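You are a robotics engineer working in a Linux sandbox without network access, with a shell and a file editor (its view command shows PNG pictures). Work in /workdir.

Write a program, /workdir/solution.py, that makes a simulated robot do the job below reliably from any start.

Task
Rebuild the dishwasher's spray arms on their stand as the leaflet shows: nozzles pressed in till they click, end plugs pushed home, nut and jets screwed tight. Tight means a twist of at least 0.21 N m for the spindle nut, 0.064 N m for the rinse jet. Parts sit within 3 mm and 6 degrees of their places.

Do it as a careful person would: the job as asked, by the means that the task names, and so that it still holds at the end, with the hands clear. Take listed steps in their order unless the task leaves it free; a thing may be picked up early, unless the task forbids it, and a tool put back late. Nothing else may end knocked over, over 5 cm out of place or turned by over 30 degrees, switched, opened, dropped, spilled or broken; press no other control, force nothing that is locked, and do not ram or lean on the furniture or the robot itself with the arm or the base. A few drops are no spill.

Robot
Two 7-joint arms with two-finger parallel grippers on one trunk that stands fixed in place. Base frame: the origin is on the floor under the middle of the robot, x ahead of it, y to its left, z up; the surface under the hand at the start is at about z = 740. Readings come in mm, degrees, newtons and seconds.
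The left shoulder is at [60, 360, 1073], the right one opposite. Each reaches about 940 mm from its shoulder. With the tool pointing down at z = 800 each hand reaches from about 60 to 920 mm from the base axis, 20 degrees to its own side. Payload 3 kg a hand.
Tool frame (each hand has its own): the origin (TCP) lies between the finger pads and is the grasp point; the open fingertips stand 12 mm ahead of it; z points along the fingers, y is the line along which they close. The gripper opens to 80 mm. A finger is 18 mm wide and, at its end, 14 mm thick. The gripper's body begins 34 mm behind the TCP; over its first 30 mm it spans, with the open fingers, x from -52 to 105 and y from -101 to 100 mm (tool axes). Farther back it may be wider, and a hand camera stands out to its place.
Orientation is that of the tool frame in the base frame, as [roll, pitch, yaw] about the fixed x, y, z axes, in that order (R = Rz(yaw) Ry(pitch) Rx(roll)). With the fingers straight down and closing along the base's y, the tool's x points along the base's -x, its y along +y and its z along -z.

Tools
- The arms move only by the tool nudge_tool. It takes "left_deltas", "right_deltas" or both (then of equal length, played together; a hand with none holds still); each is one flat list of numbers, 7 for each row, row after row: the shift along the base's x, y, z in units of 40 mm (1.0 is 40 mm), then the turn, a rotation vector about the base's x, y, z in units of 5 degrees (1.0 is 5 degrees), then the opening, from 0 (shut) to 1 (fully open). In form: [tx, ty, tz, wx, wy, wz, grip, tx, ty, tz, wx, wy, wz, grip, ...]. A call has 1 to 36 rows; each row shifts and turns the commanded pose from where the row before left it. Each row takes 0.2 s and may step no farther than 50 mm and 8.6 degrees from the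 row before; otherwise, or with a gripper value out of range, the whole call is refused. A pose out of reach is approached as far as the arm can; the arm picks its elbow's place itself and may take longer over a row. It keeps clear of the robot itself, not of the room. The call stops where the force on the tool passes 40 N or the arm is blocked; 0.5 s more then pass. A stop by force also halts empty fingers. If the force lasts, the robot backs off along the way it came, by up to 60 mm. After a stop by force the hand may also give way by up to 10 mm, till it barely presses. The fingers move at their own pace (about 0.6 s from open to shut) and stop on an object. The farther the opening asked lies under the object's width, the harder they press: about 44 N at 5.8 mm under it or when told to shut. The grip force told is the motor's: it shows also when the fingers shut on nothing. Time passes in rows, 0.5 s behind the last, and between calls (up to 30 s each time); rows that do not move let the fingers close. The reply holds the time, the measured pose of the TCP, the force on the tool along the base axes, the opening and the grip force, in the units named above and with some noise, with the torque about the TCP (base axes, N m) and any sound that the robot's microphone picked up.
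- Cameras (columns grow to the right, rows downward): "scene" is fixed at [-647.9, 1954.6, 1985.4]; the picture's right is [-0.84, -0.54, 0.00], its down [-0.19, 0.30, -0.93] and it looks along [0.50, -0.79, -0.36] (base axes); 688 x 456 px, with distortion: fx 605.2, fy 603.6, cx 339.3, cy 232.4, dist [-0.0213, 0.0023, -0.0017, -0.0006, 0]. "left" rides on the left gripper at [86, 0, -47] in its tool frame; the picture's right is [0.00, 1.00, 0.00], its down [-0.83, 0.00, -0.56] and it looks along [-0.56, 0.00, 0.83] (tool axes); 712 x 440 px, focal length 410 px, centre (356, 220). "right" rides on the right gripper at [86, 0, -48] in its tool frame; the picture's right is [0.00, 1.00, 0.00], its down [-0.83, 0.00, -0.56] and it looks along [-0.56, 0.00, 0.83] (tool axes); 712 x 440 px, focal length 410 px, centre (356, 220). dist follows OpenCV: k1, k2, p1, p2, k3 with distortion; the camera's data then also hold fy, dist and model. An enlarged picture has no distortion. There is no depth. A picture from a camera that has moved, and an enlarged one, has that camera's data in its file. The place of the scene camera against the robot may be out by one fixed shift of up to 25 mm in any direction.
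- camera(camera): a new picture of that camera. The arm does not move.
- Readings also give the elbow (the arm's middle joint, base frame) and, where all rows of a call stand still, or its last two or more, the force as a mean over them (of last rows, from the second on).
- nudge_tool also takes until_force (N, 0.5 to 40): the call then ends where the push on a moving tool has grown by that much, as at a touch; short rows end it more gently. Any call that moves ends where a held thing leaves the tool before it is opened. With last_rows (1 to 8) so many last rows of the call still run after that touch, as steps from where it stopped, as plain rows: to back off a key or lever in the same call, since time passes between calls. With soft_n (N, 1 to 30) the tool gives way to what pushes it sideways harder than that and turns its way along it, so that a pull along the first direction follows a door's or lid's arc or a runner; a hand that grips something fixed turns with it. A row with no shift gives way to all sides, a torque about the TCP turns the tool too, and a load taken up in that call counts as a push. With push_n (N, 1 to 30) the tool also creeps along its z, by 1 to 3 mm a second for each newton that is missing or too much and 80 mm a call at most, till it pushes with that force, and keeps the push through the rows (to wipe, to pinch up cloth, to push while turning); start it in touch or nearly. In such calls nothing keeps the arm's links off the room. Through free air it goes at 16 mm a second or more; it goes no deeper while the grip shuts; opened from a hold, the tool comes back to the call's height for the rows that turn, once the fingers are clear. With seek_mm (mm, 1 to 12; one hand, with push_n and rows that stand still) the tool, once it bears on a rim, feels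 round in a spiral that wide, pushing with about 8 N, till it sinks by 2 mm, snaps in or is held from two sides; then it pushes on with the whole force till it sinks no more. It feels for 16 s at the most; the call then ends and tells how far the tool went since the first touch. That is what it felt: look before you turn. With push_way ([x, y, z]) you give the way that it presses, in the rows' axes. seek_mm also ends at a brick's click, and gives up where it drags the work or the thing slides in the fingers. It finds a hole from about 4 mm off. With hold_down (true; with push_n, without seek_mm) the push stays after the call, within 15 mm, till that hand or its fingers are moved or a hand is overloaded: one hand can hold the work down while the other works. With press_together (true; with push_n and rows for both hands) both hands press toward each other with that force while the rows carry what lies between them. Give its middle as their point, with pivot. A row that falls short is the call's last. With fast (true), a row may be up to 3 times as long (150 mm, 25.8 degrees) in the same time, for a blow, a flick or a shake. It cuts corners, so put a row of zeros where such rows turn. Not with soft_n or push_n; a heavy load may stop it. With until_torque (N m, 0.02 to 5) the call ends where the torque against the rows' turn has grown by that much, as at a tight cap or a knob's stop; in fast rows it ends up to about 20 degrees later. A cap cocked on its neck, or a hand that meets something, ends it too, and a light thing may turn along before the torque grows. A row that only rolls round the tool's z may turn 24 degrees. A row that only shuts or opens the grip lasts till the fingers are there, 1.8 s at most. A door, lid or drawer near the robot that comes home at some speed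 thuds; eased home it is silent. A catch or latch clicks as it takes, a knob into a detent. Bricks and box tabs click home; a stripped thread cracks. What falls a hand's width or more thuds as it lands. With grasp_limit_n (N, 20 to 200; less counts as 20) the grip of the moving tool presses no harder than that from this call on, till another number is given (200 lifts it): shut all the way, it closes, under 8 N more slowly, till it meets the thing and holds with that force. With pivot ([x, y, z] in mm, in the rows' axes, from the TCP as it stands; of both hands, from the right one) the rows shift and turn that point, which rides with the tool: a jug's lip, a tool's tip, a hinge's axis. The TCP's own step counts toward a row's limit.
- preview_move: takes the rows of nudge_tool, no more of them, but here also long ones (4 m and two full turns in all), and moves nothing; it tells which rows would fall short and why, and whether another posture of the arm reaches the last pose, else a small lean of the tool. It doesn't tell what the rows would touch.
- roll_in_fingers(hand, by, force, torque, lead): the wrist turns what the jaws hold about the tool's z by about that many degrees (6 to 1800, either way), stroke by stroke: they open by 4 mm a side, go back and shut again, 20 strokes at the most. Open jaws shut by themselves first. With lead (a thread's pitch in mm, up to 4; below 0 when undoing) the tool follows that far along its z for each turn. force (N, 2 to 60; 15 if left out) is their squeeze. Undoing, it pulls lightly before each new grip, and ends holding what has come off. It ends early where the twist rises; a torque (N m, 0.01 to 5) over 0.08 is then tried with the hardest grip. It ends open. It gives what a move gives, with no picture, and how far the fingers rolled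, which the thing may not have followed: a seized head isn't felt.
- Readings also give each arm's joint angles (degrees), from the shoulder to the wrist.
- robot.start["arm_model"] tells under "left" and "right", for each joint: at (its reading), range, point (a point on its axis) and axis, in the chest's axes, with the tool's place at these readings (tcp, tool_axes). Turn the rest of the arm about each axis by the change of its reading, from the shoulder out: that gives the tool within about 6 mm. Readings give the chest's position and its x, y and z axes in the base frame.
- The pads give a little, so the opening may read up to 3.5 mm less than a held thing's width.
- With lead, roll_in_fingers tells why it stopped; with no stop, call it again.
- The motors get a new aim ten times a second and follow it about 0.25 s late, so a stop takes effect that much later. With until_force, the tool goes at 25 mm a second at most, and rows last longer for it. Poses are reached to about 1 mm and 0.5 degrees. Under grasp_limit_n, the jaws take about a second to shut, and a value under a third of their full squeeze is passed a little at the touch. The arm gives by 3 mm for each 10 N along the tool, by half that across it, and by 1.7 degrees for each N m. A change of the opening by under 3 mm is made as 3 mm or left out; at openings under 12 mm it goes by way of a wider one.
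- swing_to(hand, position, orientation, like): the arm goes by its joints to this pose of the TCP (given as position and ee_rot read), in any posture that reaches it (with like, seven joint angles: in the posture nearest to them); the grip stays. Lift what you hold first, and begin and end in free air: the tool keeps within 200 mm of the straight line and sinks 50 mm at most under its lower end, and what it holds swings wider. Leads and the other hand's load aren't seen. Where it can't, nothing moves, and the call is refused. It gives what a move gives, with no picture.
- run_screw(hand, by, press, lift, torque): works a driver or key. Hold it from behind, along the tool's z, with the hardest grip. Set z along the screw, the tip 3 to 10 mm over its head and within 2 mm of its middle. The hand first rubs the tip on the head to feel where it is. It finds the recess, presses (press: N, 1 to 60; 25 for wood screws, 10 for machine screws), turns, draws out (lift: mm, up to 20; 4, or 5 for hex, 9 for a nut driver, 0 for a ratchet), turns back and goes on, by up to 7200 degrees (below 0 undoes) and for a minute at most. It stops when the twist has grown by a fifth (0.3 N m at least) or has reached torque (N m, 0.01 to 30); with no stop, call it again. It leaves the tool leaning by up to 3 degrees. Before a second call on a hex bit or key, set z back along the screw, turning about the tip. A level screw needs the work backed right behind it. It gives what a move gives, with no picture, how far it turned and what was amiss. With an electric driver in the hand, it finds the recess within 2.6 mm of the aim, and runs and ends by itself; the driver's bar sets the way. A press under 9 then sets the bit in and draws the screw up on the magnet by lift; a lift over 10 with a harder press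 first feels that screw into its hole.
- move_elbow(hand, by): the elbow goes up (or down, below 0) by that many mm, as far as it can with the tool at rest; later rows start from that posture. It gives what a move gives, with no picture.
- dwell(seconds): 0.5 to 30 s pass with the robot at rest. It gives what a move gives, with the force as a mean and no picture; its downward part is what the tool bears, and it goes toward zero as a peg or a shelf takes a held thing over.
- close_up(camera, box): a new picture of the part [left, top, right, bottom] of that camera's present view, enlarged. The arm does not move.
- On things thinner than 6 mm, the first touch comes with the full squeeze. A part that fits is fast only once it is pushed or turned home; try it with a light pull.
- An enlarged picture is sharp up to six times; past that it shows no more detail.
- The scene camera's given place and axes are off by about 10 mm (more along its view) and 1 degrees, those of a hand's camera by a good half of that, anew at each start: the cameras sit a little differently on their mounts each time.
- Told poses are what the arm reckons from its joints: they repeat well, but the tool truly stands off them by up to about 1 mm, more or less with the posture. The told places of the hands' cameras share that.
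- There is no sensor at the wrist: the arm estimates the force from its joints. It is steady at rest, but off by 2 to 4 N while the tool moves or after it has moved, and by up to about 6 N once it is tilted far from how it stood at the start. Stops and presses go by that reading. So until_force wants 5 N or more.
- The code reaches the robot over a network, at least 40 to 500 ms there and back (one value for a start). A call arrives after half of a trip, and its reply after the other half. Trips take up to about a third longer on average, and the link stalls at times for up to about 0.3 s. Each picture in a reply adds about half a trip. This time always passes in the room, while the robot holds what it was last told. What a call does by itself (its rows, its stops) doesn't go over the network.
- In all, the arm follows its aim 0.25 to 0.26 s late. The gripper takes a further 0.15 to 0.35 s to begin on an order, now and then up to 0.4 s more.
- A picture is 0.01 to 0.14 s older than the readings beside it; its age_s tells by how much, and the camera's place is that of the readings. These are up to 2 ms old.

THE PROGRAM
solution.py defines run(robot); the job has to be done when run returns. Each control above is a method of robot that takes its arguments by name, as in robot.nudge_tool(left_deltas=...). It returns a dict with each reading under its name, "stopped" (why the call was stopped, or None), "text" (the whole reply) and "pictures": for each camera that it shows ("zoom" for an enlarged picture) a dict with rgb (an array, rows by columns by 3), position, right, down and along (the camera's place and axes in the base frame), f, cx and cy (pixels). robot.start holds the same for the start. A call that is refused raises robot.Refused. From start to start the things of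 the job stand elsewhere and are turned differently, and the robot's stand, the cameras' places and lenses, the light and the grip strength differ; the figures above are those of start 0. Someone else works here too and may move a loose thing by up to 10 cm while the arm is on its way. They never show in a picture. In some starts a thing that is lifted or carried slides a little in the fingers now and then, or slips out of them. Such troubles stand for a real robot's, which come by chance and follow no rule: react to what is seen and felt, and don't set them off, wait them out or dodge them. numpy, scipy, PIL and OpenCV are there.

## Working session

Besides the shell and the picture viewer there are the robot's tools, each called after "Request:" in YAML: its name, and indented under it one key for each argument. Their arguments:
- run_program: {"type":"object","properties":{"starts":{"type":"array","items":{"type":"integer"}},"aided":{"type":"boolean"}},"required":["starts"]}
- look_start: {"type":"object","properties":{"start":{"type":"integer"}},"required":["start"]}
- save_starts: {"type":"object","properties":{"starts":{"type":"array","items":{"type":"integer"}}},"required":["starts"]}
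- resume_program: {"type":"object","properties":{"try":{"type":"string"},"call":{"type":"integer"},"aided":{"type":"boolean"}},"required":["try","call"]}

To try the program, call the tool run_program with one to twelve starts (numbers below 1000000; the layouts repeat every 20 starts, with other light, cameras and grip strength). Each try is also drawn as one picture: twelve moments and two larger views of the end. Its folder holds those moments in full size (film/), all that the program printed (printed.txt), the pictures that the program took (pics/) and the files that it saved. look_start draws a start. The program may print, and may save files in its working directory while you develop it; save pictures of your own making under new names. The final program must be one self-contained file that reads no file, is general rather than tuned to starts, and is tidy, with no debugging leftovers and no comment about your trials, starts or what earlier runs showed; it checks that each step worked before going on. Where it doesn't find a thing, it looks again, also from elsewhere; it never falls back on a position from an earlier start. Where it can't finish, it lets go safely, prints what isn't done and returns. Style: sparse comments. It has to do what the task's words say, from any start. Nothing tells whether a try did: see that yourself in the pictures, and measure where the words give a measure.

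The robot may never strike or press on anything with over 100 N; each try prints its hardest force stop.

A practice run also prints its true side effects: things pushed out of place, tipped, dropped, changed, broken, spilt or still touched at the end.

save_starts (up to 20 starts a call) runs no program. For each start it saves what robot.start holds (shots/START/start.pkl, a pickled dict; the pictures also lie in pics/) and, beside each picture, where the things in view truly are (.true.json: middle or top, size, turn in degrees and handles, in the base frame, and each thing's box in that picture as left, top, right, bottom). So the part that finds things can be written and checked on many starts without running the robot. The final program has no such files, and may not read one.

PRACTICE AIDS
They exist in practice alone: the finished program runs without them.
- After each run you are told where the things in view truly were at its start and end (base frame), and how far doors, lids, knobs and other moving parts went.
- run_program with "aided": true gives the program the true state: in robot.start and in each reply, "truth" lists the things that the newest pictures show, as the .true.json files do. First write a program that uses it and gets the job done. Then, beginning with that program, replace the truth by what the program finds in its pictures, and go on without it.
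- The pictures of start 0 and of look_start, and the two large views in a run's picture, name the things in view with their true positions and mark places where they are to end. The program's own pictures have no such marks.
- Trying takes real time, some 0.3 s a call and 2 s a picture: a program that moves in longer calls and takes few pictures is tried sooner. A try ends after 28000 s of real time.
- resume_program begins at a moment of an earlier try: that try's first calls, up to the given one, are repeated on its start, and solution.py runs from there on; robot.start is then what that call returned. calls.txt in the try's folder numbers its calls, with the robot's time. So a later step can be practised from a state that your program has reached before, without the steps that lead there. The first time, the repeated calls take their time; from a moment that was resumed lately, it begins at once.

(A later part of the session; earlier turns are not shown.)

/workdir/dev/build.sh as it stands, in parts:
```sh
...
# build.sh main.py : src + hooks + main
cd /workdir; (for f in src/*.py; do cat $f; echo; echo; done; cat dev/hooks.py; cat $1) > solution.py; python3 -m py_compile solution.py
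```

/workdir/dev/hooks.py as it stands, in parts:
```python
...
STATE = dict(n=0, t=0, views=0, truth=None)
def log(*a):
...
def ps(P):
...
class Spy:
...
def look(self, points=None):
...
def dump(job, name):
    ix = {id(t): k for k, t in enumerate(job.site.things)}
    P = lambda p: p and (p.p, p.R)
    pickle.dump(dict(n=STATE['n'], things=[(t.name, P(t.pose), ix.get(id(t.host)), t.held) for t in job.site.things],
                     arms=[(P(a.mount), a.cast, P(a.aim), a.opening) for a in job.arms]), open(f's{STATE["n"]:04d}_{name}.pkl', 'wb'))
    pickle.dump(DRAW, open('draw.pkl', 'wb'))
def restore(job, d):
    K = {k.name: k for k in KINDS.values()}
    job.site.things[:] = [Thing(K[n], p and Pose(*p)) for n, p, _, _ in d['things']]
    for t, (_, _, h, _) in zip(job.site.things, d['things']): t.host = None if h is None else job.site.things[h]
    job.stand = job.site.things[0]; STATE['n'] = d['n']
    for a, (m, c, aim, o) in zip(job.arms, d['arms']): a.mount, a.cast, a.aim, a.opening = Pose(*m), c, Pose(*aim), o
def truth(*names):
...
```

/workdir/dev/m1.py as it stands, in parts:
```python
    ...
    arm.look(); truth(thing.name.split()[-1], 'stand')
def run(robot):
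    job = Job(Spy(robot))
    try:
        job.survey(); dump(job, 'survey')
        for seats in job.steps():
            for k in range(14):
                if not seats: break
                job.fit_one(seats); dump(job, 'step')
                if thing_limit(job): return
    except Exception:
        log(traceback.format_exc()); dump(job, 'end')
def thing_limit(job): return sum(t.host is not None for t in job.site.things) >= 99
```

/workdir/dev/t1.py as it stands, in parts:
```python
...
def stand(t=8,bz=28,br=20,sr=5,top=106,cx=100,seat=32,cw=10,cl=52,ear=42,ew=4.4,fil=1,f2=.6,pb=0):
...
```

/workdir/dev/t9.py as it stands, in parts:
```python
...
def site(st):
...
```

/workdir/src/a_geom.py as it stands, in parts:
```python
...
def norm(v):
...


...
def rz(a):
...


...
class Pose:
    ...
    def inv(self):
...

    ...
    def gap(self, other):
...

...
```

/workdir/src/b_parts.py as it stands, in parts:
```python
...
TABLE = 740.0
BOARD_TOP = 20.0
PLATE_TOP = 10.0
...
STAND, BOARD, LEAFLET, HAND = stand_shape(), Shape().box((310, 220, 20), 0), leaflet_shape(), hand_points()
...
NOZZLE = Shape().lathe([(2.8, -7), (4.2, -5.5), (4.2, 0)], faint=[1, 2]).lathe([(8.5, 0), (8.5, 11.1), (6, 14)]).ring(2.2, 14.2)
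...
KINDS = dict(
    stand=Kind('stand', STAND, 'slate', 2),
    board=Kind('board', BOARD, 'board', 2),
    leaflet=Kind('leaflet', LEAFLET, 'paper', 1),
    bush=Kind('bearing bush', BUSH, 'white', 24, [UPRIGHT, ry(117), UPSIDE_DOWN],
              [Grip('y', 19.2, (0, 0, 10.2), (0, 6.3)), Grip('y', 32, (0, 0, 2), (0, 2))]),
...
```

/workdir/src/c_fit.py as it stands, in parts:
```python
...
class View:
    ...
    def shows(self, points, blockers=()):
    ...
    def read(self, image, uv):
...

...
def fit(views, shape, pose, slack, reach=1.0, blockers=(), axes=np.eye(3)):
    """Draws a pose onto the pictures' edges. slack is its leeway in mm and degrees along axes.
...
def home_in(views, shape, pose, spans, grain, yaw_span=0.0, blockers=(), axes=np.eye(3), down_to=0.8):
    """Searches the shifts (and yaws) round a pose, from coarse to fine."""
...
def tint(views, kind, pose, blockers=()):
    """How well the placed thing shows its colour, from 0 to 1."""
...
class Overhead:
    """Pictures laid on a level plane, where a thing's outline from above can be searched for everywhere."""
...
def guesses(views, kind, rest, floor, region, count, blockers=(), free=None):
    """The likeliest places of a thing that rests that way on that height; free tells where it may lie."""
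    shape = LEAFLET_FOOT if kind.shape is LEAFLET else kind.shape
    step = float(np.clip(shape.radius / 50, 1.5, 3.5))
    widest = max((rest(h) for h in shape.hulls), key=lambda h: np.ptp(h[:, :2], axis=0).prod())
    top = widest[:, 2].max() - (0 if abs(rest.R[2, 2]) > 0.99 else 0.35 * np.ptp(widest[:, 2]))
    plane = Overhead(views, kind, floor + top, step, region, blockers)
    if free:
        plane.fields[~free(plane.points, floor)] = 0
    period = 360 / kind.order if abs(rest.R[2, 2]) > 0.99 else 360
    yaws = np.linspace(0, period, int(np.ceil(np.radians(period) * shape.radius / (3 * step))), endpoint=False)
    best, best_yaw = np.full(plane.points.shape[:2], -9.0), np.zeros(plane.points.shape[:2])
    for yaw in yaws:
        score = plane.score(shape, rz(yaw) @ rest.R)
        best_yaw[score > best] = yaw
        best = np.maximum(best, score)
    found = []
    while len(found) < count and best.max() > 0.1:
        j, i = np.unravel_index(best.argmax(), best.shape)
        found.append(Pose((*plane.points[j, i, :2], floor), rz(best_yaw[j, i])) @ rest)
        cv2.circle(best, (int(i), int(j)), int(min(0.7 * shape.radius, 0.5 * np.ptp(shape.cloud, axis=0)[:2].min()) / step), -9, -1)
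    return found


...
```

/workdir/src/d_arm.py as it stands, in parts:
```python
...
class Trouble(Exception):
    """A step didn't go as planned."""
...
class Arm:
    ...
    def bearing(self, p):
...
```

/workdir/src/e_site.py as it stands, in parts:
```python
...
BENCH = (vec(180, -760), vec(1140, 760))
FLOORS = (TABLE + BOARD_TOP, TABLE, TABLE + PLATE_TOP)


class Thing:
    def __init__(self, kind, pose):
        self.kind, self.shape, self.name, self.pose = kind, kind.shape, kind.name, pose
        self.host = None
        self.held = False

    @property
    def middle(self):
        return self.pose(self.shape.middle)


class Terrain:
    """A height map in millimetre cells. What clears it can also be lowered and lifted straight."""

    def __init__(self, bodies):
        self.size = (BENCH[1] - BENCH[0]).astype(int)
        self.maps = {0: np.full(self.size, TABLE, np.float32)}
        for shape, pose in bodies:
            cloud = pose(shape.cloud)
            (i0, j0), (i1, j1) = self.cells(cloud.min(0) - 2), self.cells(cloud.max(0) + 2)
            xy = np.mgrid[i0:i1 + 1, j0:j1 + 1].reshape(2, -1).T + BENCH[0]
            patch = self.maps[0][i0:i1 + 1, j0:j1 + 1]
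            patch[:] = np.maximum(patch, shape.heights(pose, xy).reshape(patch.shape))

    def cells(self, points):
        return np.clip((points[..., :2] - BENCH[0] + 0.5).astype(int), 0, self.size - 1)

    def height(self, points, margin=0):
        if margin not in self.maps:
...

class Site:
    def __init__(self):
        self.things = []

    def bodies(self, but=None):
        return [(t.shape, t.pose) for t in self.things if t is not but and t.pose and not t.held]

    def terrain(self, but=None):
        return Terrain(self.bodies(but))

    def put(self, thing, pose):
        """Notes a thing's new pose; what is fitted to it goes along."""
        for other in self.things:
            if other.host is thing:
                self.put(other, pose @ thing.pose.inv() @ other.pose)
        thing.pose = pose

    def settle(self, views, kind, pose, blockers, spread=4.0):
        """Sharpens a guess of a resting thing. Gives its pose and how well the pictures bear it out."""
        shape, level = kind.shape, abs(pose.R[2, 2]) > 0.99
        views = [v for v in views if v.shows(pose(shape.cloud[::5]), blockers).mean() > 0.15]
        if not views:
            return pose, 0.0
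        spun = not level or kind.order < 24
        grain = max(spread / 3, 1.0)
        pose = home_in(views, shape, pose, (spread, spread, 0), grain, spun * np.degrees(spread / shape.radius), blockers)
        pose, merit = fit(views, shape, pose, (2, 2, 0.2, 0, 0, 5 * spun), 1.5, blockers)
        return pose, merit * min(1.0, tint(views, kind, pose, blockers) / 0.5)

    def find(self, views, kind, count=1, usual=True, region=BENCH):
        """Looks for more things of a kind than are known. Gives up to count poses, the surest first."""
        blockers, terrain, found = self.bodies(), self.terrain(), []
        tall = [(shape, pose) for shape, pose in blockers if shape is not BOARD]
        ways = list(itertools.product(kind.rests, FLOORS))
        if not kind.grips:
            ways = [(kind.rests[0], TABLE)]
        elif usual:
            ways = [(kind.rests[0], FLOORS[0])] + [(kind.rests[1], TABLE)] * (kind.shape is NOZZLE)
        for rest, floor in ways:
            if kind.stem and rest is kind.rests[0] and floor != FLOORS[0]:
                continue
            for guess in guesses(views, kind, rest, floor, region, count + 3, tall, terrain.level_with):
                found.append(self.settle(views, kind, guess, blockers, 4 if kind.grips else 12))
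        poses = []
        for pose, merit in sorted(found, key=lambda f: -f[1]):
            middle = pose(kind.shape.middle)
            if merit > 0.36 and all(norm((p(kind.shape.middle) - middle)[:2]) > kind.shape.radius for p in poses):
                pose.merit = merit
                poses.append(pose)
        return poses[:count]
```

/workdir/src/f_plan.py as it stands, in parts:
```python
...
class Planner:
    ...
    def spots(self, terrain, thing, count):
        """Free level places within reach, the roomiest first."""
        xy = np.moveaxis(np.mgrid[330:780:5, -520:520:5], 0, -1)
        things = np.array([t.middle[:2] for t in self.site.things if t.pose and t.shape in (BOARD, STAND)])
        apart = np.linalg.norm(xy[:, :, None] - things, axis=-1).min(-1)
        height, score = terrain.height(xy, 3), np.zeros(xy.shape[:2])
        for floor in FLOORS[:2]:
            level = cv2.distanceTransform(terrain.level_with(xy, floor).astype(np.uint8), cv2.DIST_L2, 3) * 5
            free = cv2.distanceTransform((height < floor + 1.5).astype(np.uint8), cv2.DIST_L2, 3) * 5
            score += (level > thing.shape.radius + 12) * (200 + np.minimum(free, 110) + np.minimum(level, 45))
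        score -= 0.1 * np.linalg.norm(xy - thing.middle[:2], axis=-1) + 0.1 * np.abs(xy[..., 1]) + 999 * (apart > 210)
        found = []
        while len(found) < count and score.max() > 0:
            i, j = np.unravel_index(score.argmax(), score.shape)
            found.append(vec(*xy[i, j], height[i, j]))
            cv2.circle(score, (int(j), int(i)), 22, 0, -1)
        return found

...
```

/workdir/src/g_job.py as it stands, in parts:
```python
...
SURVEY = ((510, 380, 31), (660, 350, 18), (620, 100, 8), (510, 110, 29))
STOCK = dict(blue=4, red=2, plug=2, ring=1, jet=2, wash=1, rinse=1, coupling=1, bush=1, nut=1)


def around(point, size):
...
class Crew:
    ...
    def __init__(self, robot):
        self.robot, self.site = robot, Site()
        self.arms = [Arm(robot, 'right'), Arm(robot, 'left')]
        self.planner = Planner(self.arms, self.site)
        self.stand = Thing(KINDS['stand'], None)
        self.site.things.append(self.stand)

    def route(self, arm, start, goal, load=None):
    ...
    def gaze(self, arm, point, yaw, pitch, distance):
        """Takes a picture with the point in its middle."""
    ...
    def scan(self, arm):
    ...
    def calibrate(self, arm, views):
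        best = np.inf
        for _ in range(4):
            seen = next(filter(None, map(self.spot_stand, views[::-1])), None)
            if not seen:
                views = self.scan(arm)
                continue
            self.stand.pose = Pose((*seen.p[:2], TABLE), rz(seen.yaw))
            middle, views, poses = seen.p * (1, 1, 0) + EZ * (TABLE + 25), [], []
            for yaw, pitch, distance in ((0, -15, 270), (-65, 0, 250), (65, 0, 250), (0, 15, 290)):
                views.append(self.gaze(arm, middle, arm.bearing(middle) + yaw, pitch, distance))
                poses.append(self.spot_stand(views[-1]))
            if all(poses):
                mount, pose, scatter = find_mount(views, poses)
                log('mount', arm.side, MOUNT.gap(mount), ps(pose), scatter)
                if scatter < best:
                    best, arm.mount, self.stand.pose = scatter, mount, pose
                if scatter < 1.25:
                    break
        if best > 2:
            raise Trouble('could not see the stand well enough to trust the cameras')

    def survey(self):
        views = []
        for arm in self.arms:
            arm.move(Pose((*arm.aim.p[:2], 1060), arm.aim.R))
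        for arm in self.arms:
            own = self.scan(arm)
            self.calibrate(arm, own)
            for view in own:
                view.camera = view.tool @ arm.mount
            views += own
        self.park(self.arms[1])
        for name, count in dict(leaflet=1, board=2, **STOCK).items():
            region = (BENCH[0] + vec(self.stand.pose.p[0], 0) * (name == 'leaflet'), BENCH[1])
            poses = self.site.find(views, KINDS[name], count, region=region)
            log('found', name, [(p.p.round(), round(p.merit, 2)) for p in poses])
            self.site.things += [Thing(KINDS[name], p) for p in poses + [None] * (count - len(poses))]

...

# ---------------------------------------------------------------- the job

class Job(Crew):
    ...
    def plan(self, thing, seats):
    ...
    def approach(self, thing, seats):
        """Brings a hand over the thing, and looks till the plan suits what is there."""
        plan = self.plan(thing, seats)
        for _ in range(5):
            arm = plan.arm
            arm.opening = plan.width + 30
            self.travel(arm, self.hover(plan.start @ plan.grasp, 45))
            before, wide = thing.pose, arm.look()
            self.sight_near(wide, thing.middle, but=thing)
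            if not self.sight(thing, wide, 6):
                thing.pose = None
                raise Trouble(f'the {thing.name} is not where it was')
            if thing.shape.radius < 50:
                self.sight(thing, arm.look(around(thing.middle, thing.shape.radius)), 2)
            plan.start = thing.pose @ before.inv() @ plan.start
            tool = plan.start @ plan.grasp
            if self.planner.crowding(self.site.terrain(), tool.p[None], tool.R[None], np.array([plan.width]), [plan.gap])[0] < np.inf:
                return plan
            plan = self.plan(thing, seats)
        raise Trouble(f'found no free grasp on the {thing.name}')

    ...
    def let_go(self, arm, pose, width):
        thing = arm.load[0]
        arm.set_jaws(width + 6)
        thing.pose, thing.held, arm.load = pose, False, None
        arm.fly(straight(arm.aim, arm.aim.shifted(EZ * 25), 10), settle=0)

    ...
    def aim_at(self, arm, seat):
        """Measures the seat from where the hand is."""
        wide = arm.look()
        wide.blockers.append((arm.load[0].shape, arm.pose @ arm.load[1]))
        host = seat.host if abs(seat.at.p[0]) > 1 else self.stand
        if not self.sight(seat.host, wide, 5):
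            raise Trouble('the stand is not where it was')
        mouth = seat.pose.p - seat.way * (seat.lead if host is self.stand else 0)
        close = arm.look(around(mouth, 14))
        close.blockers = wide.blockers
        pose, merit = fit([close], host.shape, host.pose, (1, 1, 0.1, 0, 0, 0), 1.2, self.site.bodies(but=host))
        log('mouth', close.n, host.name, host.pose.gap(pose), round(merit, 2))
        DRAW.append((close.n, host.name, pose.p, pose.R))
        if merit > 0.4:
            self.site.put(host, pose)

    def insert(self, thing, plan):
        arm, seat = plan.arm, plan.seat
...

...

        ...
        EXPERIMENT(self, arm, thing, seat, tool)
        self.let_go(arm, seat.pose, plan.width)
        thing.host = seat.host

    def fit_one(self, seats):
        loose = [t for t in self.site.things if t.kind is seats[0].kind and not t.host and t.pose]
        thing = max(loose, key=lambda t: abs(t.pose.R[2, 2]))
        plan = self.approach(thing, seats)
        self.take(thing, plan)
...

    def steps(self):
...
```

View /tmp/m.png

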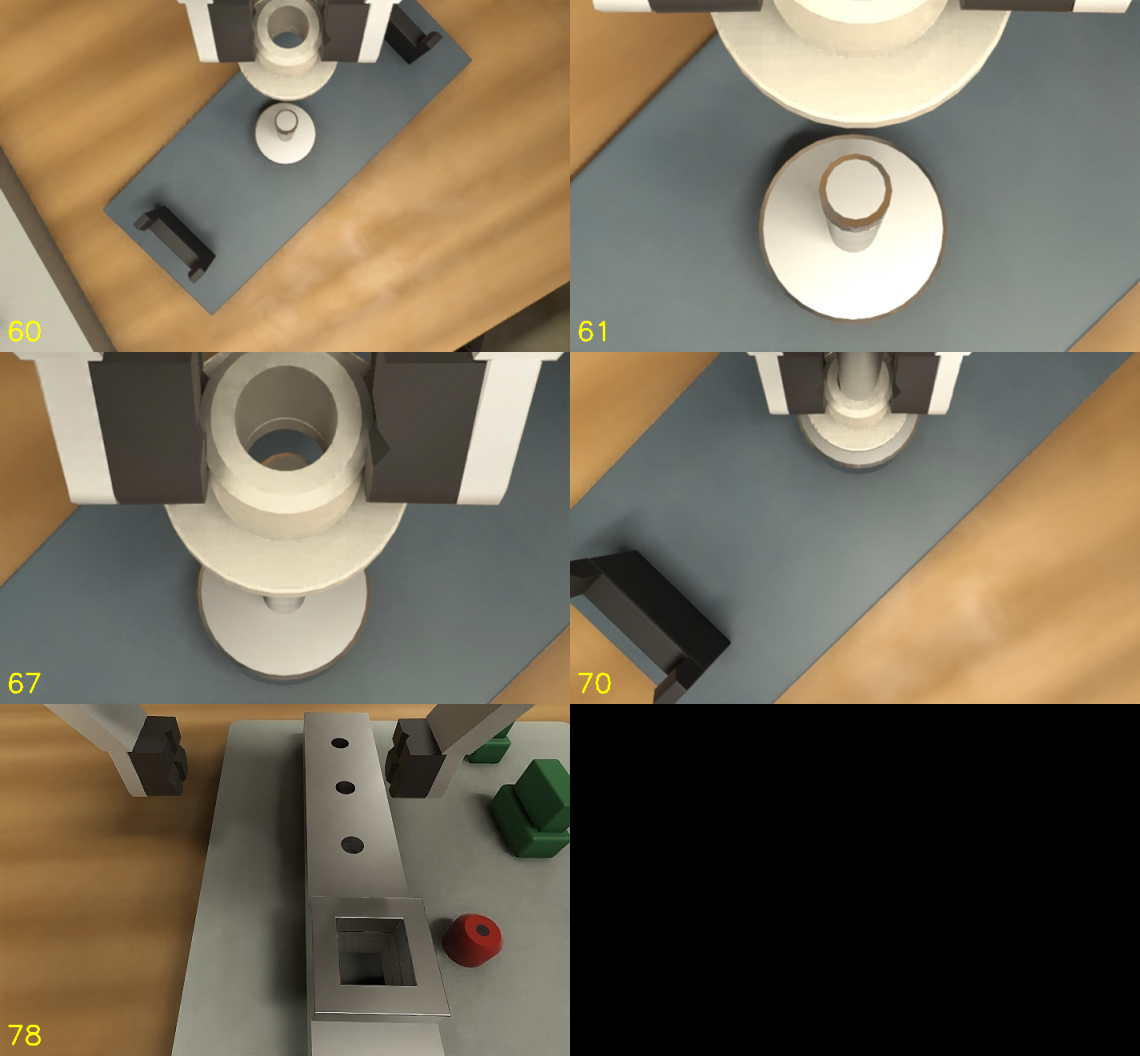

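```bash
cd /workdir && python3 - <<'E'
s=open('src/e_site.py').read()
a=s.index('class Thing:'); b=s.index('class Terrain:')
s=s[:a]+'''class Thing:
    """One thing on the bench. Once it is fitted, its pose is kept relative to its host."""

    def __init__(self, kind):
        self.kind, self.shape, self.name = kind, kind.shape, kind.name
        self.host = self.local = None
        self.lost, self.held = True, False

    @property
    def pose(self):
        return self.host.pose @ self.local if self.host else self.local

    @property
    def middle(self):
        return self.pose(self.shape.middle)

    @property
    def present(self):
        return not (self.lost or self.held) and (not self.host or self.host.present)

    def place(self, pose):
        self.local, self.lost = self.host.pose.inv() @ pose if self.host else pose, False

    def rides_on(self, other):
        return self.host is not None and (self.host is other or self.host.rides_on(other))


'''+s[b:]
a=s.index('class Site:')
s=s[:a]+'''class Site:
    def __init__(self):
        self.things = [Thing(KINDS[name]) for name, count in STOCK.items() for _ in range(count)]

    def all(self, kind):
        return [t for t in self.things if t.kind is kind]

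    def bodies(self, but=None):
        return [(t.shape, t.pose) for t in self.things if t is not but and t.present]

    def terrain(self, but=None):
        return Terrain(self.bodies(but))

    def settle(self, views, thing, pose, spread=4.0):
        """Sharpens a guess of a resting thing. Gives its pose and how well the pictures bear it out."""
        kind, shape, level = thing.kind, thing.shape, abs(pose.R[2, 2]) > 0.99
        blockers = [(t.shape, pose @ thing.pose.inv() @ t.pose if t.rides_on(thing) else t.pose)
                    for t in self.things if t is not thing and (t.present or t.rides_on(thing))]
        views = [v for v in views if v.shows(pose(shape.cloud[::5]), blockers).mean() > 0.15]
        if not views:
            return pose, None
        spun = not level or kind.order < 24
        grain = max(spread / 3, 1.0)
        pose = home_in(views, shape, pose, (spread, spread, 0), grain, spun * np.degrees(spread / shape.radius), blockers)
        pose, merit = fit(views, shape, pose, (2, 2, 0.2, 0, 0, 5 * spun), 1.5, blockers)
        return pose, merit * min(1.0, tint(views, kind, pose, blockers) / 0.5)

    def find(self, views, kind, usual=True, region=BENCH):
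        """Looks for the lost things of a kind: where they are kept, or in any way that they can lie."""
        lost = [t for t in self.all(kind) if t.lost and not t.held]
        if not lost:
            return
        terrain, found = self.terrain(), []
        tall = [(shape, pose) for shape, pose in self.bodies() if shape is not BOARD]
        ways = list(itertools.product(kind.rests, FLOORS))
        if not kind.grips:
            ways = [(kind.rests[0], TABLE)]
        elif usual:
            ways = [(kind.rests[0], FLOORS[0])] + [(kind.rests[1], TABLE)] * (kind.shape is NOZZLE)
        for rest, floor in ways:
            if kind.stem and rest is kind.rests[0] and floor != FLOORS[0]:
                continue
            for guess in guesses(views, kind, rest, floor, region, len(lost) + 3, tall, terrain.level_with):
                pose, merit = self.settle(views, lost[0], guess, 4 if kind.grips else 12)
                if merit and merit > 0.42:
                    found.append((merit, pose))
        for merit, pose in sorted(found, key=lambda f: -f[0]):
            middle = pose(kind.shape.middle)
            if lost and all(norm((t.middle - middle)[:2]) > kind.shape.radius for t in self.all(kind) if t.present):
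                log('found', kind.name, ps(pose), round(merit, 2))
                lost.pop().place(pose)
'''
s=s.replace("FLOORS = (TABLE + BOARD_TOP, TABLE, TABLE + PLATE_TOP)\n","FLOORS = (TABLE + BOARD_TOP, TABLE, TABLE + PLATE_TOP)\nSTOCK = dict(stand=1, leaflet=1, board=2, blue=4, red=2, plug=2, ring=1, jet=2, wash=1, rinse=1, coupling=1, bush=1, nut=1)\n")
open('src/e_site.py','w').write(s)

s=open('src/c_fit.py').read()
s=s.replace('''    plane = Overhead(views, kind, floor + top, step, region, blockers)
    if free:
''','''    if free:
        xy = np.moveaxis(np.mgrid[tuple(slice(low, high, 10) for low, high in zip(*region))], 0, -1)
        xy = xy[free(xy, floor)]
        if not len(xy):
            return []
        region = xy.min(0) - 15, xy.max(0) + 15
    plane = Overhead(views, kind, floor + top, step, region, blockers)
    if free:
''')
open('src/c_fit.py','w').write(s)

s=open('src/f_plan.py').read()
s=s.replace("if t.pose and t.shape in (BOARD, STAND)","if t.present and t.shape in (BOARD, STAND)")
open('src/f_plan.py','w').write(s)

s=open('src/g_job.py').read()
s=s.replace("STOCK = dict(blue=4, red=2, plug=2, ring=1, jet=2, wash=1, rinse=1, coupling=1, bush=1, nut=1)\n","")
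s=s.replace('''        self.stand = Thing(KINDS['stand'], None)
        self.site.things.append(self.stand)
''','''        self.stand = self.site.things[0]
''')
s=s.replace("self.stand.pose = Pose((*seen.p[:2], TABLE), rz(seen.yaw))","self.stand.place(Pose((*seen.p[:2], TABLE), rz(seen.yaw)))")
s=s.replace("""                    best, arm.mount, self.stand.pose = scatter, mount, pose
""","""                    best, arm.mount = scatter, mount
                    self.stand.place(pose)
""")
a=s.index("        for name, count in dict(leaflet=1"); b=s.index("# ---------------------------------------------------------------- the job")
s=s[:a]+'''        self.refresh(views)

    def sight(self, thing, views, spread=4.0):
        """Checks a resting thing against pictures and notes its pose. Gives whether it is there (None: not in view)."""
        pose, merit = self.site.settle(views, thing, thing.pose, spread)
        log('sight', views[0].n, thing.name, thing.pose.gap(pose), merit and round(merit, 2))
        if merit and merit > 0.42:
            thing.place(pose)
        return merit and merit > 0.42

    def sight_near(self, view, point, but=None):
        for thing in self.site.things:
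            if thing.present and thing is not but and not thing.host:
                if np.linalg.norm(thing.pose(thing.shape.cloud) - point, axis=1).min() < 70:
                    self.sight(thing, [view])

    def refresh(self, views, region=BENCH, usual=True):
        """Brings what is known in line with new pictures."""
        for thing in self.site.things:
            if thing.present and not thing.host and thing.shape is not LEAFLET:
                core = thing.pose(thing.kind.core)
                plain = [v for v in views if v.shows(core, self.site.bodies(but=thing)).mean() > 0.6]
                thing.lost = bool(plain) and not self.sight(thing, plain)
        for name in STOCK:
            self.site.find(views, KINDS[name], usual, region)

    def search(self, thing):
        """Looks for a lost thing: round its last place from several sides, then all over the bench."""
        for arm in self.arms:
            arm.opening = arm.opening if arm.load else 80.0
        if thing.pose:
            last, views = thing.middle, []
            region = np.maximum(last[:2] - 130 - thing.shape.radius, BENCH[0]), np.minimum(last[:2] + 130 + thing.shape.radius, BENCH[1])
            free = [arm for arm in self.arms if not arm.load]
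            arm = min(free, key=lambda a: norm(a.pose.p - last))
            for yaw in (0, 50, -50):
                views.append(self.gaze(arm, last, arm.bearing(last) + yaw, 10, 330))
                self.refresh(views, region, usual=False)
                if not thing.lost:
                    return
        self.refresh([view for arm in self.arms if not arm.load for view in self.scan(arm)], usual=False)
        if thing.lost:
            raise Trouble(f'could not find the {thing.name}')


'''+s[b:]
s=s.replace("""            if not self.sight(thing, wide, 6):
                thing.pose = None
""","""            if not self.sight(thing, [wide], 6):
                thing.lost = True
""")
s=s.replace("self.sight(thing, arm.look(around(thing.middle, thing.shape.radius)), 2)","self.sight(thing, [arm.look(around(thing.middle, thing.shape.radius))], 2)")
s=s.replace("""            thing.pose = None
            raise Trouble(f'the fingers did not close""","""            thing.lost = True
            raise Trouble(f'the fingers did not close""")
s=s.replace("""        thing.pose, thing.held, arm.load = pose, False, None
""","""        thing.held, arm.load = False, None
        thing.place(pose)
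""")
s=s.replace("if not self.sight(seat.host, wide, 5):","if not self.sight(seat.host, [wide], 5):")
s=s.replace("self.site.put(host, pose)","host.place(pose)")
s=s.replace("""        self.let_go(arm, seat.pose, plan.width)
        thing.host = seat.host
""","""        thing.host = seat.host
        self.let_go(arm, seat.pose, plan.width)
""")
s=s.replace("""        loose = [t for t in self.site.things if t.kind is seats[0].kind and not t.host and t.pose]
        thing = max(loose, key=lambda t: abs(t.pose.R[2, 2]))
""","""        loose = [t for t in self.site.all(seats[0].kind) if not t.host]
        thing = max(loose, key=lambda t: -1 if t.lost else abs(t.pose.R[2, 2]))
        if thing.lost:
            self.search(thing)
""")
open('src/g_job.py','w').write(s)

s=open('dev/hooks.py').read()
s=s.replace("things=[(t.name, P(t.pose), ix.get(id(t.host)), t.held) for t in job.site.things]","things=[(t.name, P(t.local), ix.get(id(t.host)), t.lost) for t in job.site.things]")
a=s.index("    K = {k.name"); b=s.index("    for a, (m, c, aim, o)")
s=s[:a]+"""    for t, (_, p, h, lost) in zip(job.site.things, d['things']): t.host, t.local, t.lost = None if h is None else job.site.things[h], p and Pose(*p), lost
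    STATE['n'] = d['n']
"""+s[b:]
open('dev/hooks.py','w').write(s)
s=open('dev/m1.py').read()
a=s.index('def run(')
s=s[:a]+'''def run(robot):
    job = Job(Spy(robot))
    try:
        job.survey(); dump(job, 'survey')
        fails = 0
        for seats in job.steps():
            for k in range(14):
                if not seats: break
                try:
                    job.fit_one(seats); dump(job, 'step')
                except Trouble as e:
                    log('TROUBLE', e); fails += 1
                    if fails > 4 or any(a.load for a in job.arms): raise
    except Exception:
        log(traceback.format_exc()); dump(job, 'end')
'''
open('dev/m1.py','w').write(s)
E
dev/build.sh dev/m1.py
```

```text
(no output)
```

Request:
run_program:
  starts: [14]
  aided: true

```text
start 14: the program ran to its end; ended at 369 s after 222 calls; force stops 1, the hardest at 40 N; side effects: none; picture: runs/012_start14/film.png
truly, at the start (base frame, mm): spray arm stand middle [638.0, 28.0, 793.0], turned -78.0 degrees; bearing bush middle [523.0, -276.0, 769.0], turned -77.0 degrees; steel wash arm middle [650.0, 401.0, 774.0], turned -5.0 degrees; square coupling middle [544.0, -340.0, 775.0], turned -77.0 degrees; steel rinse arm middle [666.0, -378.0, 768.0], turned -77.0 degrees; thrust ring middle [586.0, -260.0, 764.0], turned -77.0 degrees; arm end plug middle [699.0, 283.0, 775.0], turned -98.0 degrees; arm end plug middle [767.0, 277.0, 775.0], turned -98.0 degrees; spindle nut middle [688.0, -298.0, 768.0], turned -77.0 degrees; blue wash nozzle middle [534.0, 341.0, 763.0], turned -95.0 degrees; blue wash nozzle middle [589.0, 337.0, 763.0], turned -95.0 degrees; blue wash nozzle middle [583.0, 277.0, 763.0], turned -95.0 degrees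; blue wash nozzle middle [638.0, 272.0, 763.0], turned -95.0 degrees; red wash nozzle middle [543.0, 213.0, 748.0], turned -46.0 degrees; red wash nozzle middle [644.0, 332.0, 763.0], turned -95.0 degrees; rinse jet middle [752.0, -221.0, 765.0], turned -77.0 degrees
truly, at the end (base frame, mm): spray arm stand middle [637.0, 28.0, 793.0], turned -78.0 degrees; steel wash arm middle [638.0, 27.0, 788.0], turned -78.0 degrees; square coupling middle [544.0, -340.0, 775.0], turned -77.0 degrees; steel rinse arm middle [666.0, -378.0, 768.0], turned -77.0 degrees; thrust ring middle [586.0, -260.0, 764.0], turned -77.0 degrees; arm end plug middle [699.0, 282.0, 775.0], turned 143.0 degrees; arm end plug middle [767.0, 276.0, 775.0], turned 143.0 degrees; spindle nut middle [688.0, -298.0, 768.0], turned -77.0 degrees; blue wash nozzle middle [627.0, 74.0, 795.0], turned -80.0 degrees; blue wash nozzle middle [655.0, -53.0, 795.0], turned -66.0 degrees; blue wash nozzle middle [648.0, -20.0, 795.0], turned -94.0 degrees; blue wash nozzle middle [620.0, 107.0, 795.0], turned -91.0 degrees; red wash nozzle middle [543.0, 213.0, 748.0], turned -46.0 degrees; red wash nozzle middle [644.0, 332.0, 763.0], turned -95.0 degrees; rinse jet middle [752.0, -221.0, 765.0], turned -77.0 degrees; rinse jet middle [766.0, -279.0, 765.0], turned -77.0 degrees
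```

```bash
cd /workdir && W=330 dev/lg 012_start14 72 | grep -v "sight.*board\|preview" | sed 's/ q\[[^]]*\]//' | head -120
```

```text
[77 137s] sight 77 red nozzle [ 0.52  0.45 -0.01  0.    0.    0.  ] 0.65
[77 137s] sight 77 wash arm [ 0.54  0.31 -0.02  0.    0.    0.21] 0.72
[81 144s]   . nudge_tool {'left_deltas': 6, 'until_force': 9} [686.0, 397.9, 776.1] [-179.9, 0.2, 175.2] F[0.8, 0.6, 1.3] T[-0.05, 0.16, -0.07] w50.0 g0.1
[86 150s] grip wash arm 36.0 36 [ 0.29  0.26 -0.7  -0.12 -0.19 -0.  ]
[87 150s] load 87 wash arm [-0.64 -0.6   0.71 -0.1   0.22  0.06] 0.7 36.0
[90 156s] load 90 wash arm [-0.34 -0.63  0.64 -0.11  0.07  0.  ] 0.76 35.6
[91 156s] sight 91 stand [ 0.06 -0.85  0.06  0.   -0.    0.44] 0.76
[92 156s] mouth 92 stand [-0.06 -0.06  0.02  0.    0.    0.  ] 0.68
[97 164s] over [-0.33  0.53 -0.41 -0.04  0.07  0.24] [ 1.1  0.7 -2.4]
[99 167s]   . nudge_tool {'left_deltas': 7, 'until_force': 7} [645.3, -8.0, 856.3] [-179.9, 0.0, 103.0] F[0.0, 0.2, -1.4] T[-0.23, 0.0, 0.04] w35.6 g43.8
[99 167s] in False [-0.43 -0.87 67.69 -0.04  0.07  0.24] [ 0.   0.2 -1.4]
[100 173s]   . nudge_tool {'left_deltas': 29, 'until_force': 8} [646.2, -7.5, 788.7] [-179.9, 0.2, 102.8] F[-2.0, 2.1, 3.8] T[-0.15, -0.11, -0.11] w35.6 g44.4
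[100 173s] down False [ 0.47 -0.37  0.09 -0.23  0.03  0.04] [-2.   2.1  3.8]
[101 173s] TRUTH [('spray arm stand', [638.0, 28.0, 793.0], -78.0, 0), ('steel wash arm', [637.0, 27.0, 788.0], -77.0, 0), ('steel rinse arm', [666.0, -378.0, 768.0], -77.0, 0), ('arm end plug', [699.0, 283.0, 775.0], -138.0, 90), ('arm end plug', [767.0, 277.0, 775.0], -138.0, 90)]
[103 177s] plan blue nozzle left 1.4 final [639.46 271.88 759.99] [-75.  -0.] [619.71 107.78 792.23] [-77.   0.] [-0.    0.   14.75] 17.0 7.0
[107 184s] sight 107 blue nozzle [-0.52  0.25 -0.01  0.    0.    0.  ] 0.67
[107 184s] sight 107 red nozzle [-1.18 -0.06 -0.02  0.    0.    0.  ] 0.59
[107 184s] sight 107 end plug [ 0.4   0.4  -0.02  0.    0.    1.04] 0.64
[107 184s] sight 107 blue nozzle [-0.59  0.13 -0.01  0.    0.    0.  ] 0.67
[108 184s] sight 108 blue nozzle [-0.02  0.05 -0.03  0.    0.    0.  ] 0.72
[110 189s]   . nudge_tool {'left_deltas': 7, 'until_force': 9} [638.4, 271.9, 775.3] [180.0, 0.1, 105.0] F[0.3, 0.8, 1.0] T[-0.13, 0.16, 0.06] w30.8 g0.1
[115 195s] grip blue nozzle 15.6 17.0 [-0.45  0.44 -0.1  -0.1  -0.03  0.  ]
[116 195s] load 116 blue nozzle [-0.43 -0.68 -0.07 -0.18  0.58  0.  ] 0.72 15.6
[119 200s] load 119 blue nozzle [-0.47 -0.68 -0.01 -0.18  0.79  0.  ] 0.72 15.6
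[120 200s] sight 120 wash arm [ 0.26 -0.36 -0.08 -0.   -0.   -0.01] 0.72
[121 200s] mouth 121 wash arm [-0.04  0.2  -0.01  0.    0.    0.  ] 0.87
[126 208s] over [ 0.36  0.38 -0.39 -0.25  0.12  0.15] [0.1 1.6 0.1]
[128 210s]   . nudge_tool {'left_deltas': 7, 'until_force': 7} [619.8, 108.4, 812.6] [-179.8, 0.2, 102.8] F[0.3, 1.0, 1.1] T[-0.04, -0.04, -0.1] w15.6 g43.4 stopped in row 7 (left hand): the force on the tool changed by as much as was asked; the commanded pose now lies on the row's line, as far alo
[128 210s] in True [-0.04  0.28  5.81 -0.25  0.12  0.05] [0.3 1.  1.1]
[129 219s]   . nudge_tool {'left_deltas': 4, 'push_n': 10, 'push_way': [-0.0, -0.0, -1.0], 'seek_mm': 3} [621.5, 109.3, 809.7] [-179.3, 0.4, 102.8] F[-0.9, -0.2, 2.6] T[-0.05, 0.13, 0.0] w15.2 g43.6 the left tool went since the first touch: [1.7, 1.0, -2.3] stopped in row 4 (left hand): it sank and
[129 219s] pushed 10 [ 1.66  1.18  2.91 -0.56  0.57  0.05] [-0.9 -0.2  2.6]
[130 221s]   . nudge_tool {'left_deltas': 8, 'push_n': 12, 'push_way': [-0.0, -0.0, -1.0]} [621.7, 109.3, 809.5] [-179.4, 0.5, 102.9] F[-4.4, 1.8, 11.5] T[0.0, 0.17, 0.02] w15.2 g44.1
[130 221s] pushed 12 [ 1.86  1.18  2.71 -0.64  0.45  0.15] [-4.4  1.8 11.5]
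[131 223s]   . nudge_tool {'left_deltas': 8, 'push_n': 20, 'push_way': [-0.0, -0.0, -1.0]} [621.8, 109.4, 806.0] [-179.4, 0.5, 102.9] F[-8.4, 3.9, 20.2] T[-0.14, 0.3, 0.12] w15.2 g44.2 heard: snap
[131 223s] pushed 20 [ 1.96  1.28 -0.79 -0.64  0.45  0.15] [-8.4  3.9 20.2]
[132 226s]   . nudge_tool {'left_deltas': 8, 'push_n': 30, 'push_way': [-0.0, -0.0, -1.0]} [622.1, 109.2, 805.6] [-179.6, 0.6, 102.8] F[-12.3, 4.3, 30.4] T[-0.18, 0.32, 0.13] w15.2 g43.4
[132 226s] pushed 30 [ 2.26  1.08 -1.19 -0.69  0.23  0.05] [-12.3   4.3  30.4]
[133 226s] TRUTH [('spray arm stand', [638.0, 28.0, 793.0], -78.0, 0), ('blue wash nozzle', [534.0, 341.0, 763.0], -95.0, 0), ('blue wash nozzle', [589.0, 337.0, 763.0], -95.0, 0), ('blue wash nozzle', [583.0, 277.0, 763.0], -95.0, 0), ('blue wash nozzle', [621.0, 108.0, 795.0], -91.0, 1), ('red wash nozzle', [543.0, 213.0, 748.
[135 229s] TROUBLE the left arm did not get through (out of reach)
[135 229s] plan blue nozzle left 1.5 final [584.09 276.69 759.97] [-75.  -0.] [648.62 -19.18 792.09] [-77.   0.] [-0.    0.   14.75] 17.0 7.0
[139 234s] sight 139 blue nozzle [-0.65  0.22 -0.02  0.    0.    0.  ] 0.62
[139 234s] sight 139 red nozzle [0. 0. 0. 0. 0. 0.] None
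[139 234s] sight 139 blue nozzle [-0.08 -0.1  -0.01  0.    0.    0.  ] 0.69
[140 234s] sight 140 blue nozzle [ 0.   -0.02 -0.04  0.    0.    0.  ] 0.69
[142 238s]   . nudge_tool {'left_deltas': 6, 'until_force': 9} [583.7, 276.6, 774.6] [-180.0, 0.0, 105.2] F[0.3, 0.3, 2.0] T[-0.14, 0.0, 0.05] w31.2 g0.1
[144 242s] grip blue nozzle 15.6 17.0 [-0.41  0.13  0.13  0.    0.   -0.3 ]
[145 242s] load 145 blue nozzle [ 0.21 -0.64 -0.4  -0.14 -0.37 -0.  ] 0.66 15.6
[148 247s] load 148 blue nozzle [ 0.17 -0.66 -0.37 -0.17 -0.44 -0.  ] 0.67 15.6
[149 247s] sight 149 wash arm [ 1.07  0.07 -0.03  0.   -0.   -0.03] 0.76
[150 247s] mouth 150 wash arm [-0.05  0.2   0.01  0.    0.    0.  ] 0.84
[155 255s] over [-0.37 -0.21  0.35 -0.02 -0.03  0.29] [0.4 1.6 2. ]
[157 258s]   . nudge_tool {'left_deltas': 7, 'until_force': 7} [649.5, -18.7, 813.2] [-179.9, 0.0, 103.0] F[-1.3, 2.5, 1.5] T[-0.29, 0.1, 0.03] w15.6 g44.0 stopped in row 7 (left hand): the force on the tool changed by as much as was asked; the commanded pose now lies on the row's line, as far alo
[157 258s] in True [-0.07 -0.01  6.25 -0.04  0.07  0.29] [-1.3  2.5  1.5]
[158 267s]   . nudge_tool {'left_deltas': 4, 'push_n': 10, 'push_way': [-0.0, -0.0, -1.0], 'seek_mm': 3} [648.1, -19.8, 810.0] [179.2, 0.1, 103.5] F[1.2, 1.9, 2.0] T[-0.27, 0.16, 0.01] w15.6 g44.1 the left tool went since the first touch: [-1.6, -0.7, -2.7] stopped in row 4 (left hand): it sank an
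[158 267s] pushed 10 [-1.47 -1.11  3.05  0.07 -0.83  0.79] [1.2 1.9 2. ]
[159 269s]   . nudge_tool {'left_deltas': 8, 'push_n': 12, 'push_way': [-0.0, -0.0, -1.0]} [648.4, -20.0, 809.7] [179.0, 0.1, 103.5] F[-0.6, 4.2, 11.3] T[-0.21, 0.19, 0.0] w15.6 g43.4
[159 269s] pushed 12 [-1.17 -1.31  2.75  0.11 -1.02  0.79] [-0.6  4.2 11.3]
[160 271s]   . nudge_tool {'left_deltas': 8, 'push_n': 20, 'push_way': [-0.0, -0.0, -1.0]} [648.8, -20.0, 805.8] [179.0, 0.2, 103.5] F[-3.6, 5.0, 19.8] T[0.0, 0.29, -0.04] w15.6 g43.9 heard: snap
[160 271s] pushed 20 [-0.77 -1.31 -1.15  0.02 -1.05  0.79] [-3.6  5.  19.8]
[161 274s]   . nudge_tool {'left_deltas': 8, 'push_n': 30, 'push_way': [-0.0, -0.0, -1.0]} [649.5, -20.5, 805.4] [178.8, 0.4, 103.5] F[-5.3, 6.5, 30.2] T[-0.04, 0.34, -0.01] w15.6 g44.4
[161 274s] pushed 30 [-0.07 -1.81 -1.55 -0.13 -1.29  0.79] [-5.3  6.5 30.2]
[162 274s] TRUTH [('spray arm stand', [637.0, 28.0, 793.0], -78.0, 0), ('blue wash nozzle', [534.0, 341.0, 763.0], -95.0, 0), ('blue wash nozzle', [589.0, 337.0, 763.0], -95.0, 0), ('blue wash nozzle', [648.0, -20.0, 795.0], -95.0, 1), ('blue wash nozzle', [621.0, 107.0, 795.0], -91.0, 0), ('red wash nozzle', [543.0, 213.0, 748.
[164 278s] TROUBLE the left arm did not get through (out of reach)
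[164 278s] plan blue nozzle left 1.5 final [589.06 336.36 759.96] [-75.  -0.] [657.1  -52.08 792.06] [-47.   0.] [-0.    0.   14.75] 17.0 7.0
[168 284s] sight 168 blue nozzle [-0.32  0.93 -0.01  0.    0.    0.  ] 0.66
[168 284s] sight 168 red nozzle [ 0.16  0.53 -0.01  0.    0.    0.  ] 0.66
[168 284s] sight 168 blue nozzle [ 0.16  0.74 -0.01  0.    0.    0.  ] 0.62
[169 284s] sight 169 blue nozzle [-0.04  0.03 -0.03  0.    0.    0.  ] 0.69
[171 288s]   . nudge_tool {'left_deltas': 6, 'until_force': 9} [589.2, 337.0, 774.4] [179.9, 0.1, 104.8] F[0.1, -0.1, 0.9] T[0.09, 0.04, 0.06] w31.6 g0.1
[176 294s] grip blue nozzle 15.6 17.0 [ 0.21 -0.12  0.42 -0.05  0.19  0.  ]
[177 294s] load 177 blue nozzle [-0.39 -0.65 -0.01 -0.07  0.4   0.  ] 0.76 15.6
[180 300s] load 180 blue nozzle [-0.36 -0.62  0.   -0.08  0.55  0.  ] 0.74 15.6
[181 300s] sight 181 wash arm [-1.33 -1.3   0.01 -0.    0.   -0.57] 0.79
[182 300s] mouth 182 wash arm [-0.02 -0.02  0.01  0.    0.    0.  ] 0.82
[185 306s] over [ 0.12  0.2  -0.15  0.27 -0.04  0.15] [0.5 1.6 0.4]
[187 308s]   . nudge_tool {'left_deltas': 7, 'until_force': 7} [655.5, -53.5, 812.9] [179.8, -0.2, 132.3] F[-0.5, 4.0, 6.9] T[-0.19, 0.21, -0.05] w15.6 g44.5
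[187 308s] in False [ 0.42  0.2   5.65  0.27 -0.04  0.15] [-0.5  4.   6.9]
[188 310s]   . nudge_tool {'left_deltas': 4, 'until_force': 8} [655.4, -53.5, 808.8] [179.9, -0.2, 132.3] F[1.5, 0.6, -0.7] T[-0.09, 0.08, -0.08] w15.6 g43.9 heard: snap stopped in row 4 (left hand): the force on the tool changed by as much as was asked; the commanded pose now lies on the row's line,
[188 310s] down True [0.32 0.2  1.55 0.2  0.03 0.15] [ 1.5  0.6 -0.7]
[189 312s]   . nudge_tool {'left_deltas': 8, 'push_n': 12, 'push_way': [-0.0, -0.0, -1.0]} [656.0, -54.1, 806.5] [179.7, -0.1, 132.4] F[-2.2, 4.2, 12.3] T[0.0, 0.2, -0.03] w15.6 g44.5
[189 312s] pushed 12 [ 0.92 -0.4  -0.75  0.26 -0.18  0.25] [-2.2  4.2 12.3]
[190 314s]   . nudge_tool {'left_deltas': 8, 'push_n': 20, 'push_way': [-0.0, -0.0, -1.0]} [656.2, -54.3, 806.4] [179.7, 0.0, 132.4] F[-4.9, 6.2, 19.6] T[0.05, 0.22, -0.03] w15.6 g44.3
[190 314s] pushed 20 [ 1.12 -0.6  -0.85  0.19 -0.25  0.25] [-4.9  6.2 19.6]
[191 317s]   . nudge_tool {'left_deltas': 8, 'push_n': 30, 'push_way': [-0.0, -0.0, -1.0]} [656.5, -54.8, 805.8] [179.6, 0.4, 132.3] F[-6.4, 7.2, 28.8] T[-0.03, 0.19, -0.03] w15.6 g44.5
[191 317s] pushed 30 [ 1.42 -1.1  -1.45 -0.04 -0.59  0.16] [-6.4  7.2 28.8]
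[192 317s] TRUTH [('spray arm stand', [637.0, 28.0, 793.0], -78.0, 0), ('blue wash nozzle', [534.0, 341.0, 763.0], -95.0, 0), ('blue wash nozzle', [655.0, -55.0, 795.0], -66.0, 2), ('blue wash nozzle', [648.0, -21.0, 795.0], -95.0, 0), ('blue wash nozzle', [621.0, 106.0, 796.0], -91.0, 0), ('red wash nozzle', [543.0, 213.0, 748.
[194 320s] TROUBLE the left arm did not get through (stopped in row 2 (left hand): the force on the tool passed its limit at 40 N (the readings are from after the stop); the commanded pose is now the measured one)
[194 320s] plan blue nozzle left 1.6 final [534.59 341.79 759.97] [-45.  -0.] [627.6   73.52 792.13] [-33.   0.] [-2.5   0.   14.75] 17.0 7.0
[198 327s] sight 198 blue nozzle [ 0.29 -0.46 -0.01  0.    0.    0.  ] 0.68
[199 327s] sight 199 blue nozzle [ 0.03 -0.03 -0.05  0.    0.    0.  ] 0.7
[201 331s]   . nudge_tool {'left_deltas': 6, 'until_force': 9} [533.6, 343.0, 774.5] [179.9, -0.1, 135.1] F[1.0, 1.4, 1.0] T[-0.23, 0.13, 0.05] w31.6 g0.1 stops so far: 1, the hardest at 40 N
[203 333s] grip blue nozzle 15.6 17.0 [ 0.36  0.03 -0.16  0.07 -0.07  0.1 ]
[204 333s] load 204 blue nozzle [ 0.02 -0.61  0.08 -0.05  0.16  0.  ] 0.74 15.6
[207 339s] load 207 blue nozzle [ 0.27 -0.62 -0.03 -0.03  0.55  0.  ] 0.76 15.6
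[208 339s] sight 208 wash arm [ 1.66 -0.47 -0.07  0.    0.    0.3 ] 0.78
[209 339s] mouth 209 wash arm [ 0.04 -0.08 -0.01  0.    0.    0.  ] 0.76
[213 345s] over [ 0.05 -0.33 -0.04  0.24 -0.19  0.06] [1.6 1.  0.6]
[215 348s]   . nudge_tool {'left_deltas': 7, 'until_force': 7} [627.3, 74.1, 812.6] [179.7, 0.0, 147.5] F[1.2, 0.9, 2.3] T[-0.03, 0.13, -0.06] w15.6 g43.7 stops so far: 1, the hardest at 40 N stopped in row 7 (left hand): the force on the tool changed by as much as was asked; the commanded pose now 
[215 348s] in True [ 0.15 -0.03  5.96  0.24 -0.19  0.06] [1.2 0.9 2.3]
[216 358s]   . nudge_tool {'left_deltas': 4, 'push_n': 10, 'push_way': [-0.0, -0.0, -1.0], 'seek_mm': 3} [626.7, 75.5, 809.7] [179.3, 0.8, 147.6] F[1.3, 1.6, 0.7] T[-0.11, 0.1, -0.02] w15.6 g44.2 the left tool went since the first touch: [-0.7, 1.3, -2.3] stops so far: 1, the hardest at 40 N stopped
[216 358s] pushed 10 [-0.45  1.37  3.06  0.15 -1.08  0.16] [1.3 1.6 0.7]
[217 360s]   . nudge_tool {'left_deltas': 8, 'push_n': 12, 'push_way': [-0.0, -0.0, -1.0]} [627.0, 75.4, 806.4] [179.3, 1.0, 147.6] F[0.4, 3.0, 8.2] T[-0.19, 0.18, 0.04] w15.6 g44.4 heard: snap stops so far: 1, the hardest at 40 N
[217 360s] pushed 12 [-0.15  1.27 -0.24  0.04 -1.25  0.16] [0.4 3.  8.2]
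[218 362s]   . nudge_tool {'left_deltas': 8, 'push_n': 20, 'push_way': [-0.0, -0.0, -1.0]} [627.5, 75.0, 806.0] [179.3, 1.3, 147.6] F[-4.2, 4.0, 21.2] T[-0.23, 0.18, 0.03] w15.6 g43.5 stops so far: 1, the hardest at 40 N
[218 362s] pushed 20 [ 0.35  0.87 -0.64 -0.12 -1.5   0.17] [-4.2  4.  21.2]
[219 365s]   . nudge_tool {'left_deltas': 8, 'push_n': 30, 'push_way': [-0.0, -0.0, -1.0]} [628.3, 74.4, 805.3] [179.2, 1.5, 147.6] F[-6.2, 6.0, 30.3] T[-0.21, 0.2, 0.02] w15.2 g43.9 stops so far: 1, the hardest at 40 N
[219 365s] pushed 30 [ 1.15  0.27 -1.34 -0.15 -1.72  0.17] [-6.2  6.  30.3]
[220 365s] TRUTH [('spray arm stand', [637.0, 28.0, 793.0], -78.0, 0), ('blue wash nozzle', [628.0, 74.0, 795.0], -80.0, 2), ('blue wash nozzle', [656.0, -53.0, 795.0], -66.0, 0), ('blue wash nozzle', [648.0, -20.0, 795.0], -95.0, 0), ('blue wash nozzle', [621.0, 107.0, 795.0], -91.0, 0), ('red wash nozzle', [543.0, 213.0, 748.0
[222 368s] TROUBLE the left arm did not get through (out of reach)
[222 368s] Traceback (most recent call last):
  File "solution.py", line 1523, in run
    job.fit_one(seats); dump(job, 'step')
  File "solution.py", line 1432, in fit_one
    thing = max(loose, key=lambda t: -1 if t.lost else abs(t.pose.R[2, 2]))
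ValueError: max() iterable argument is empty
```

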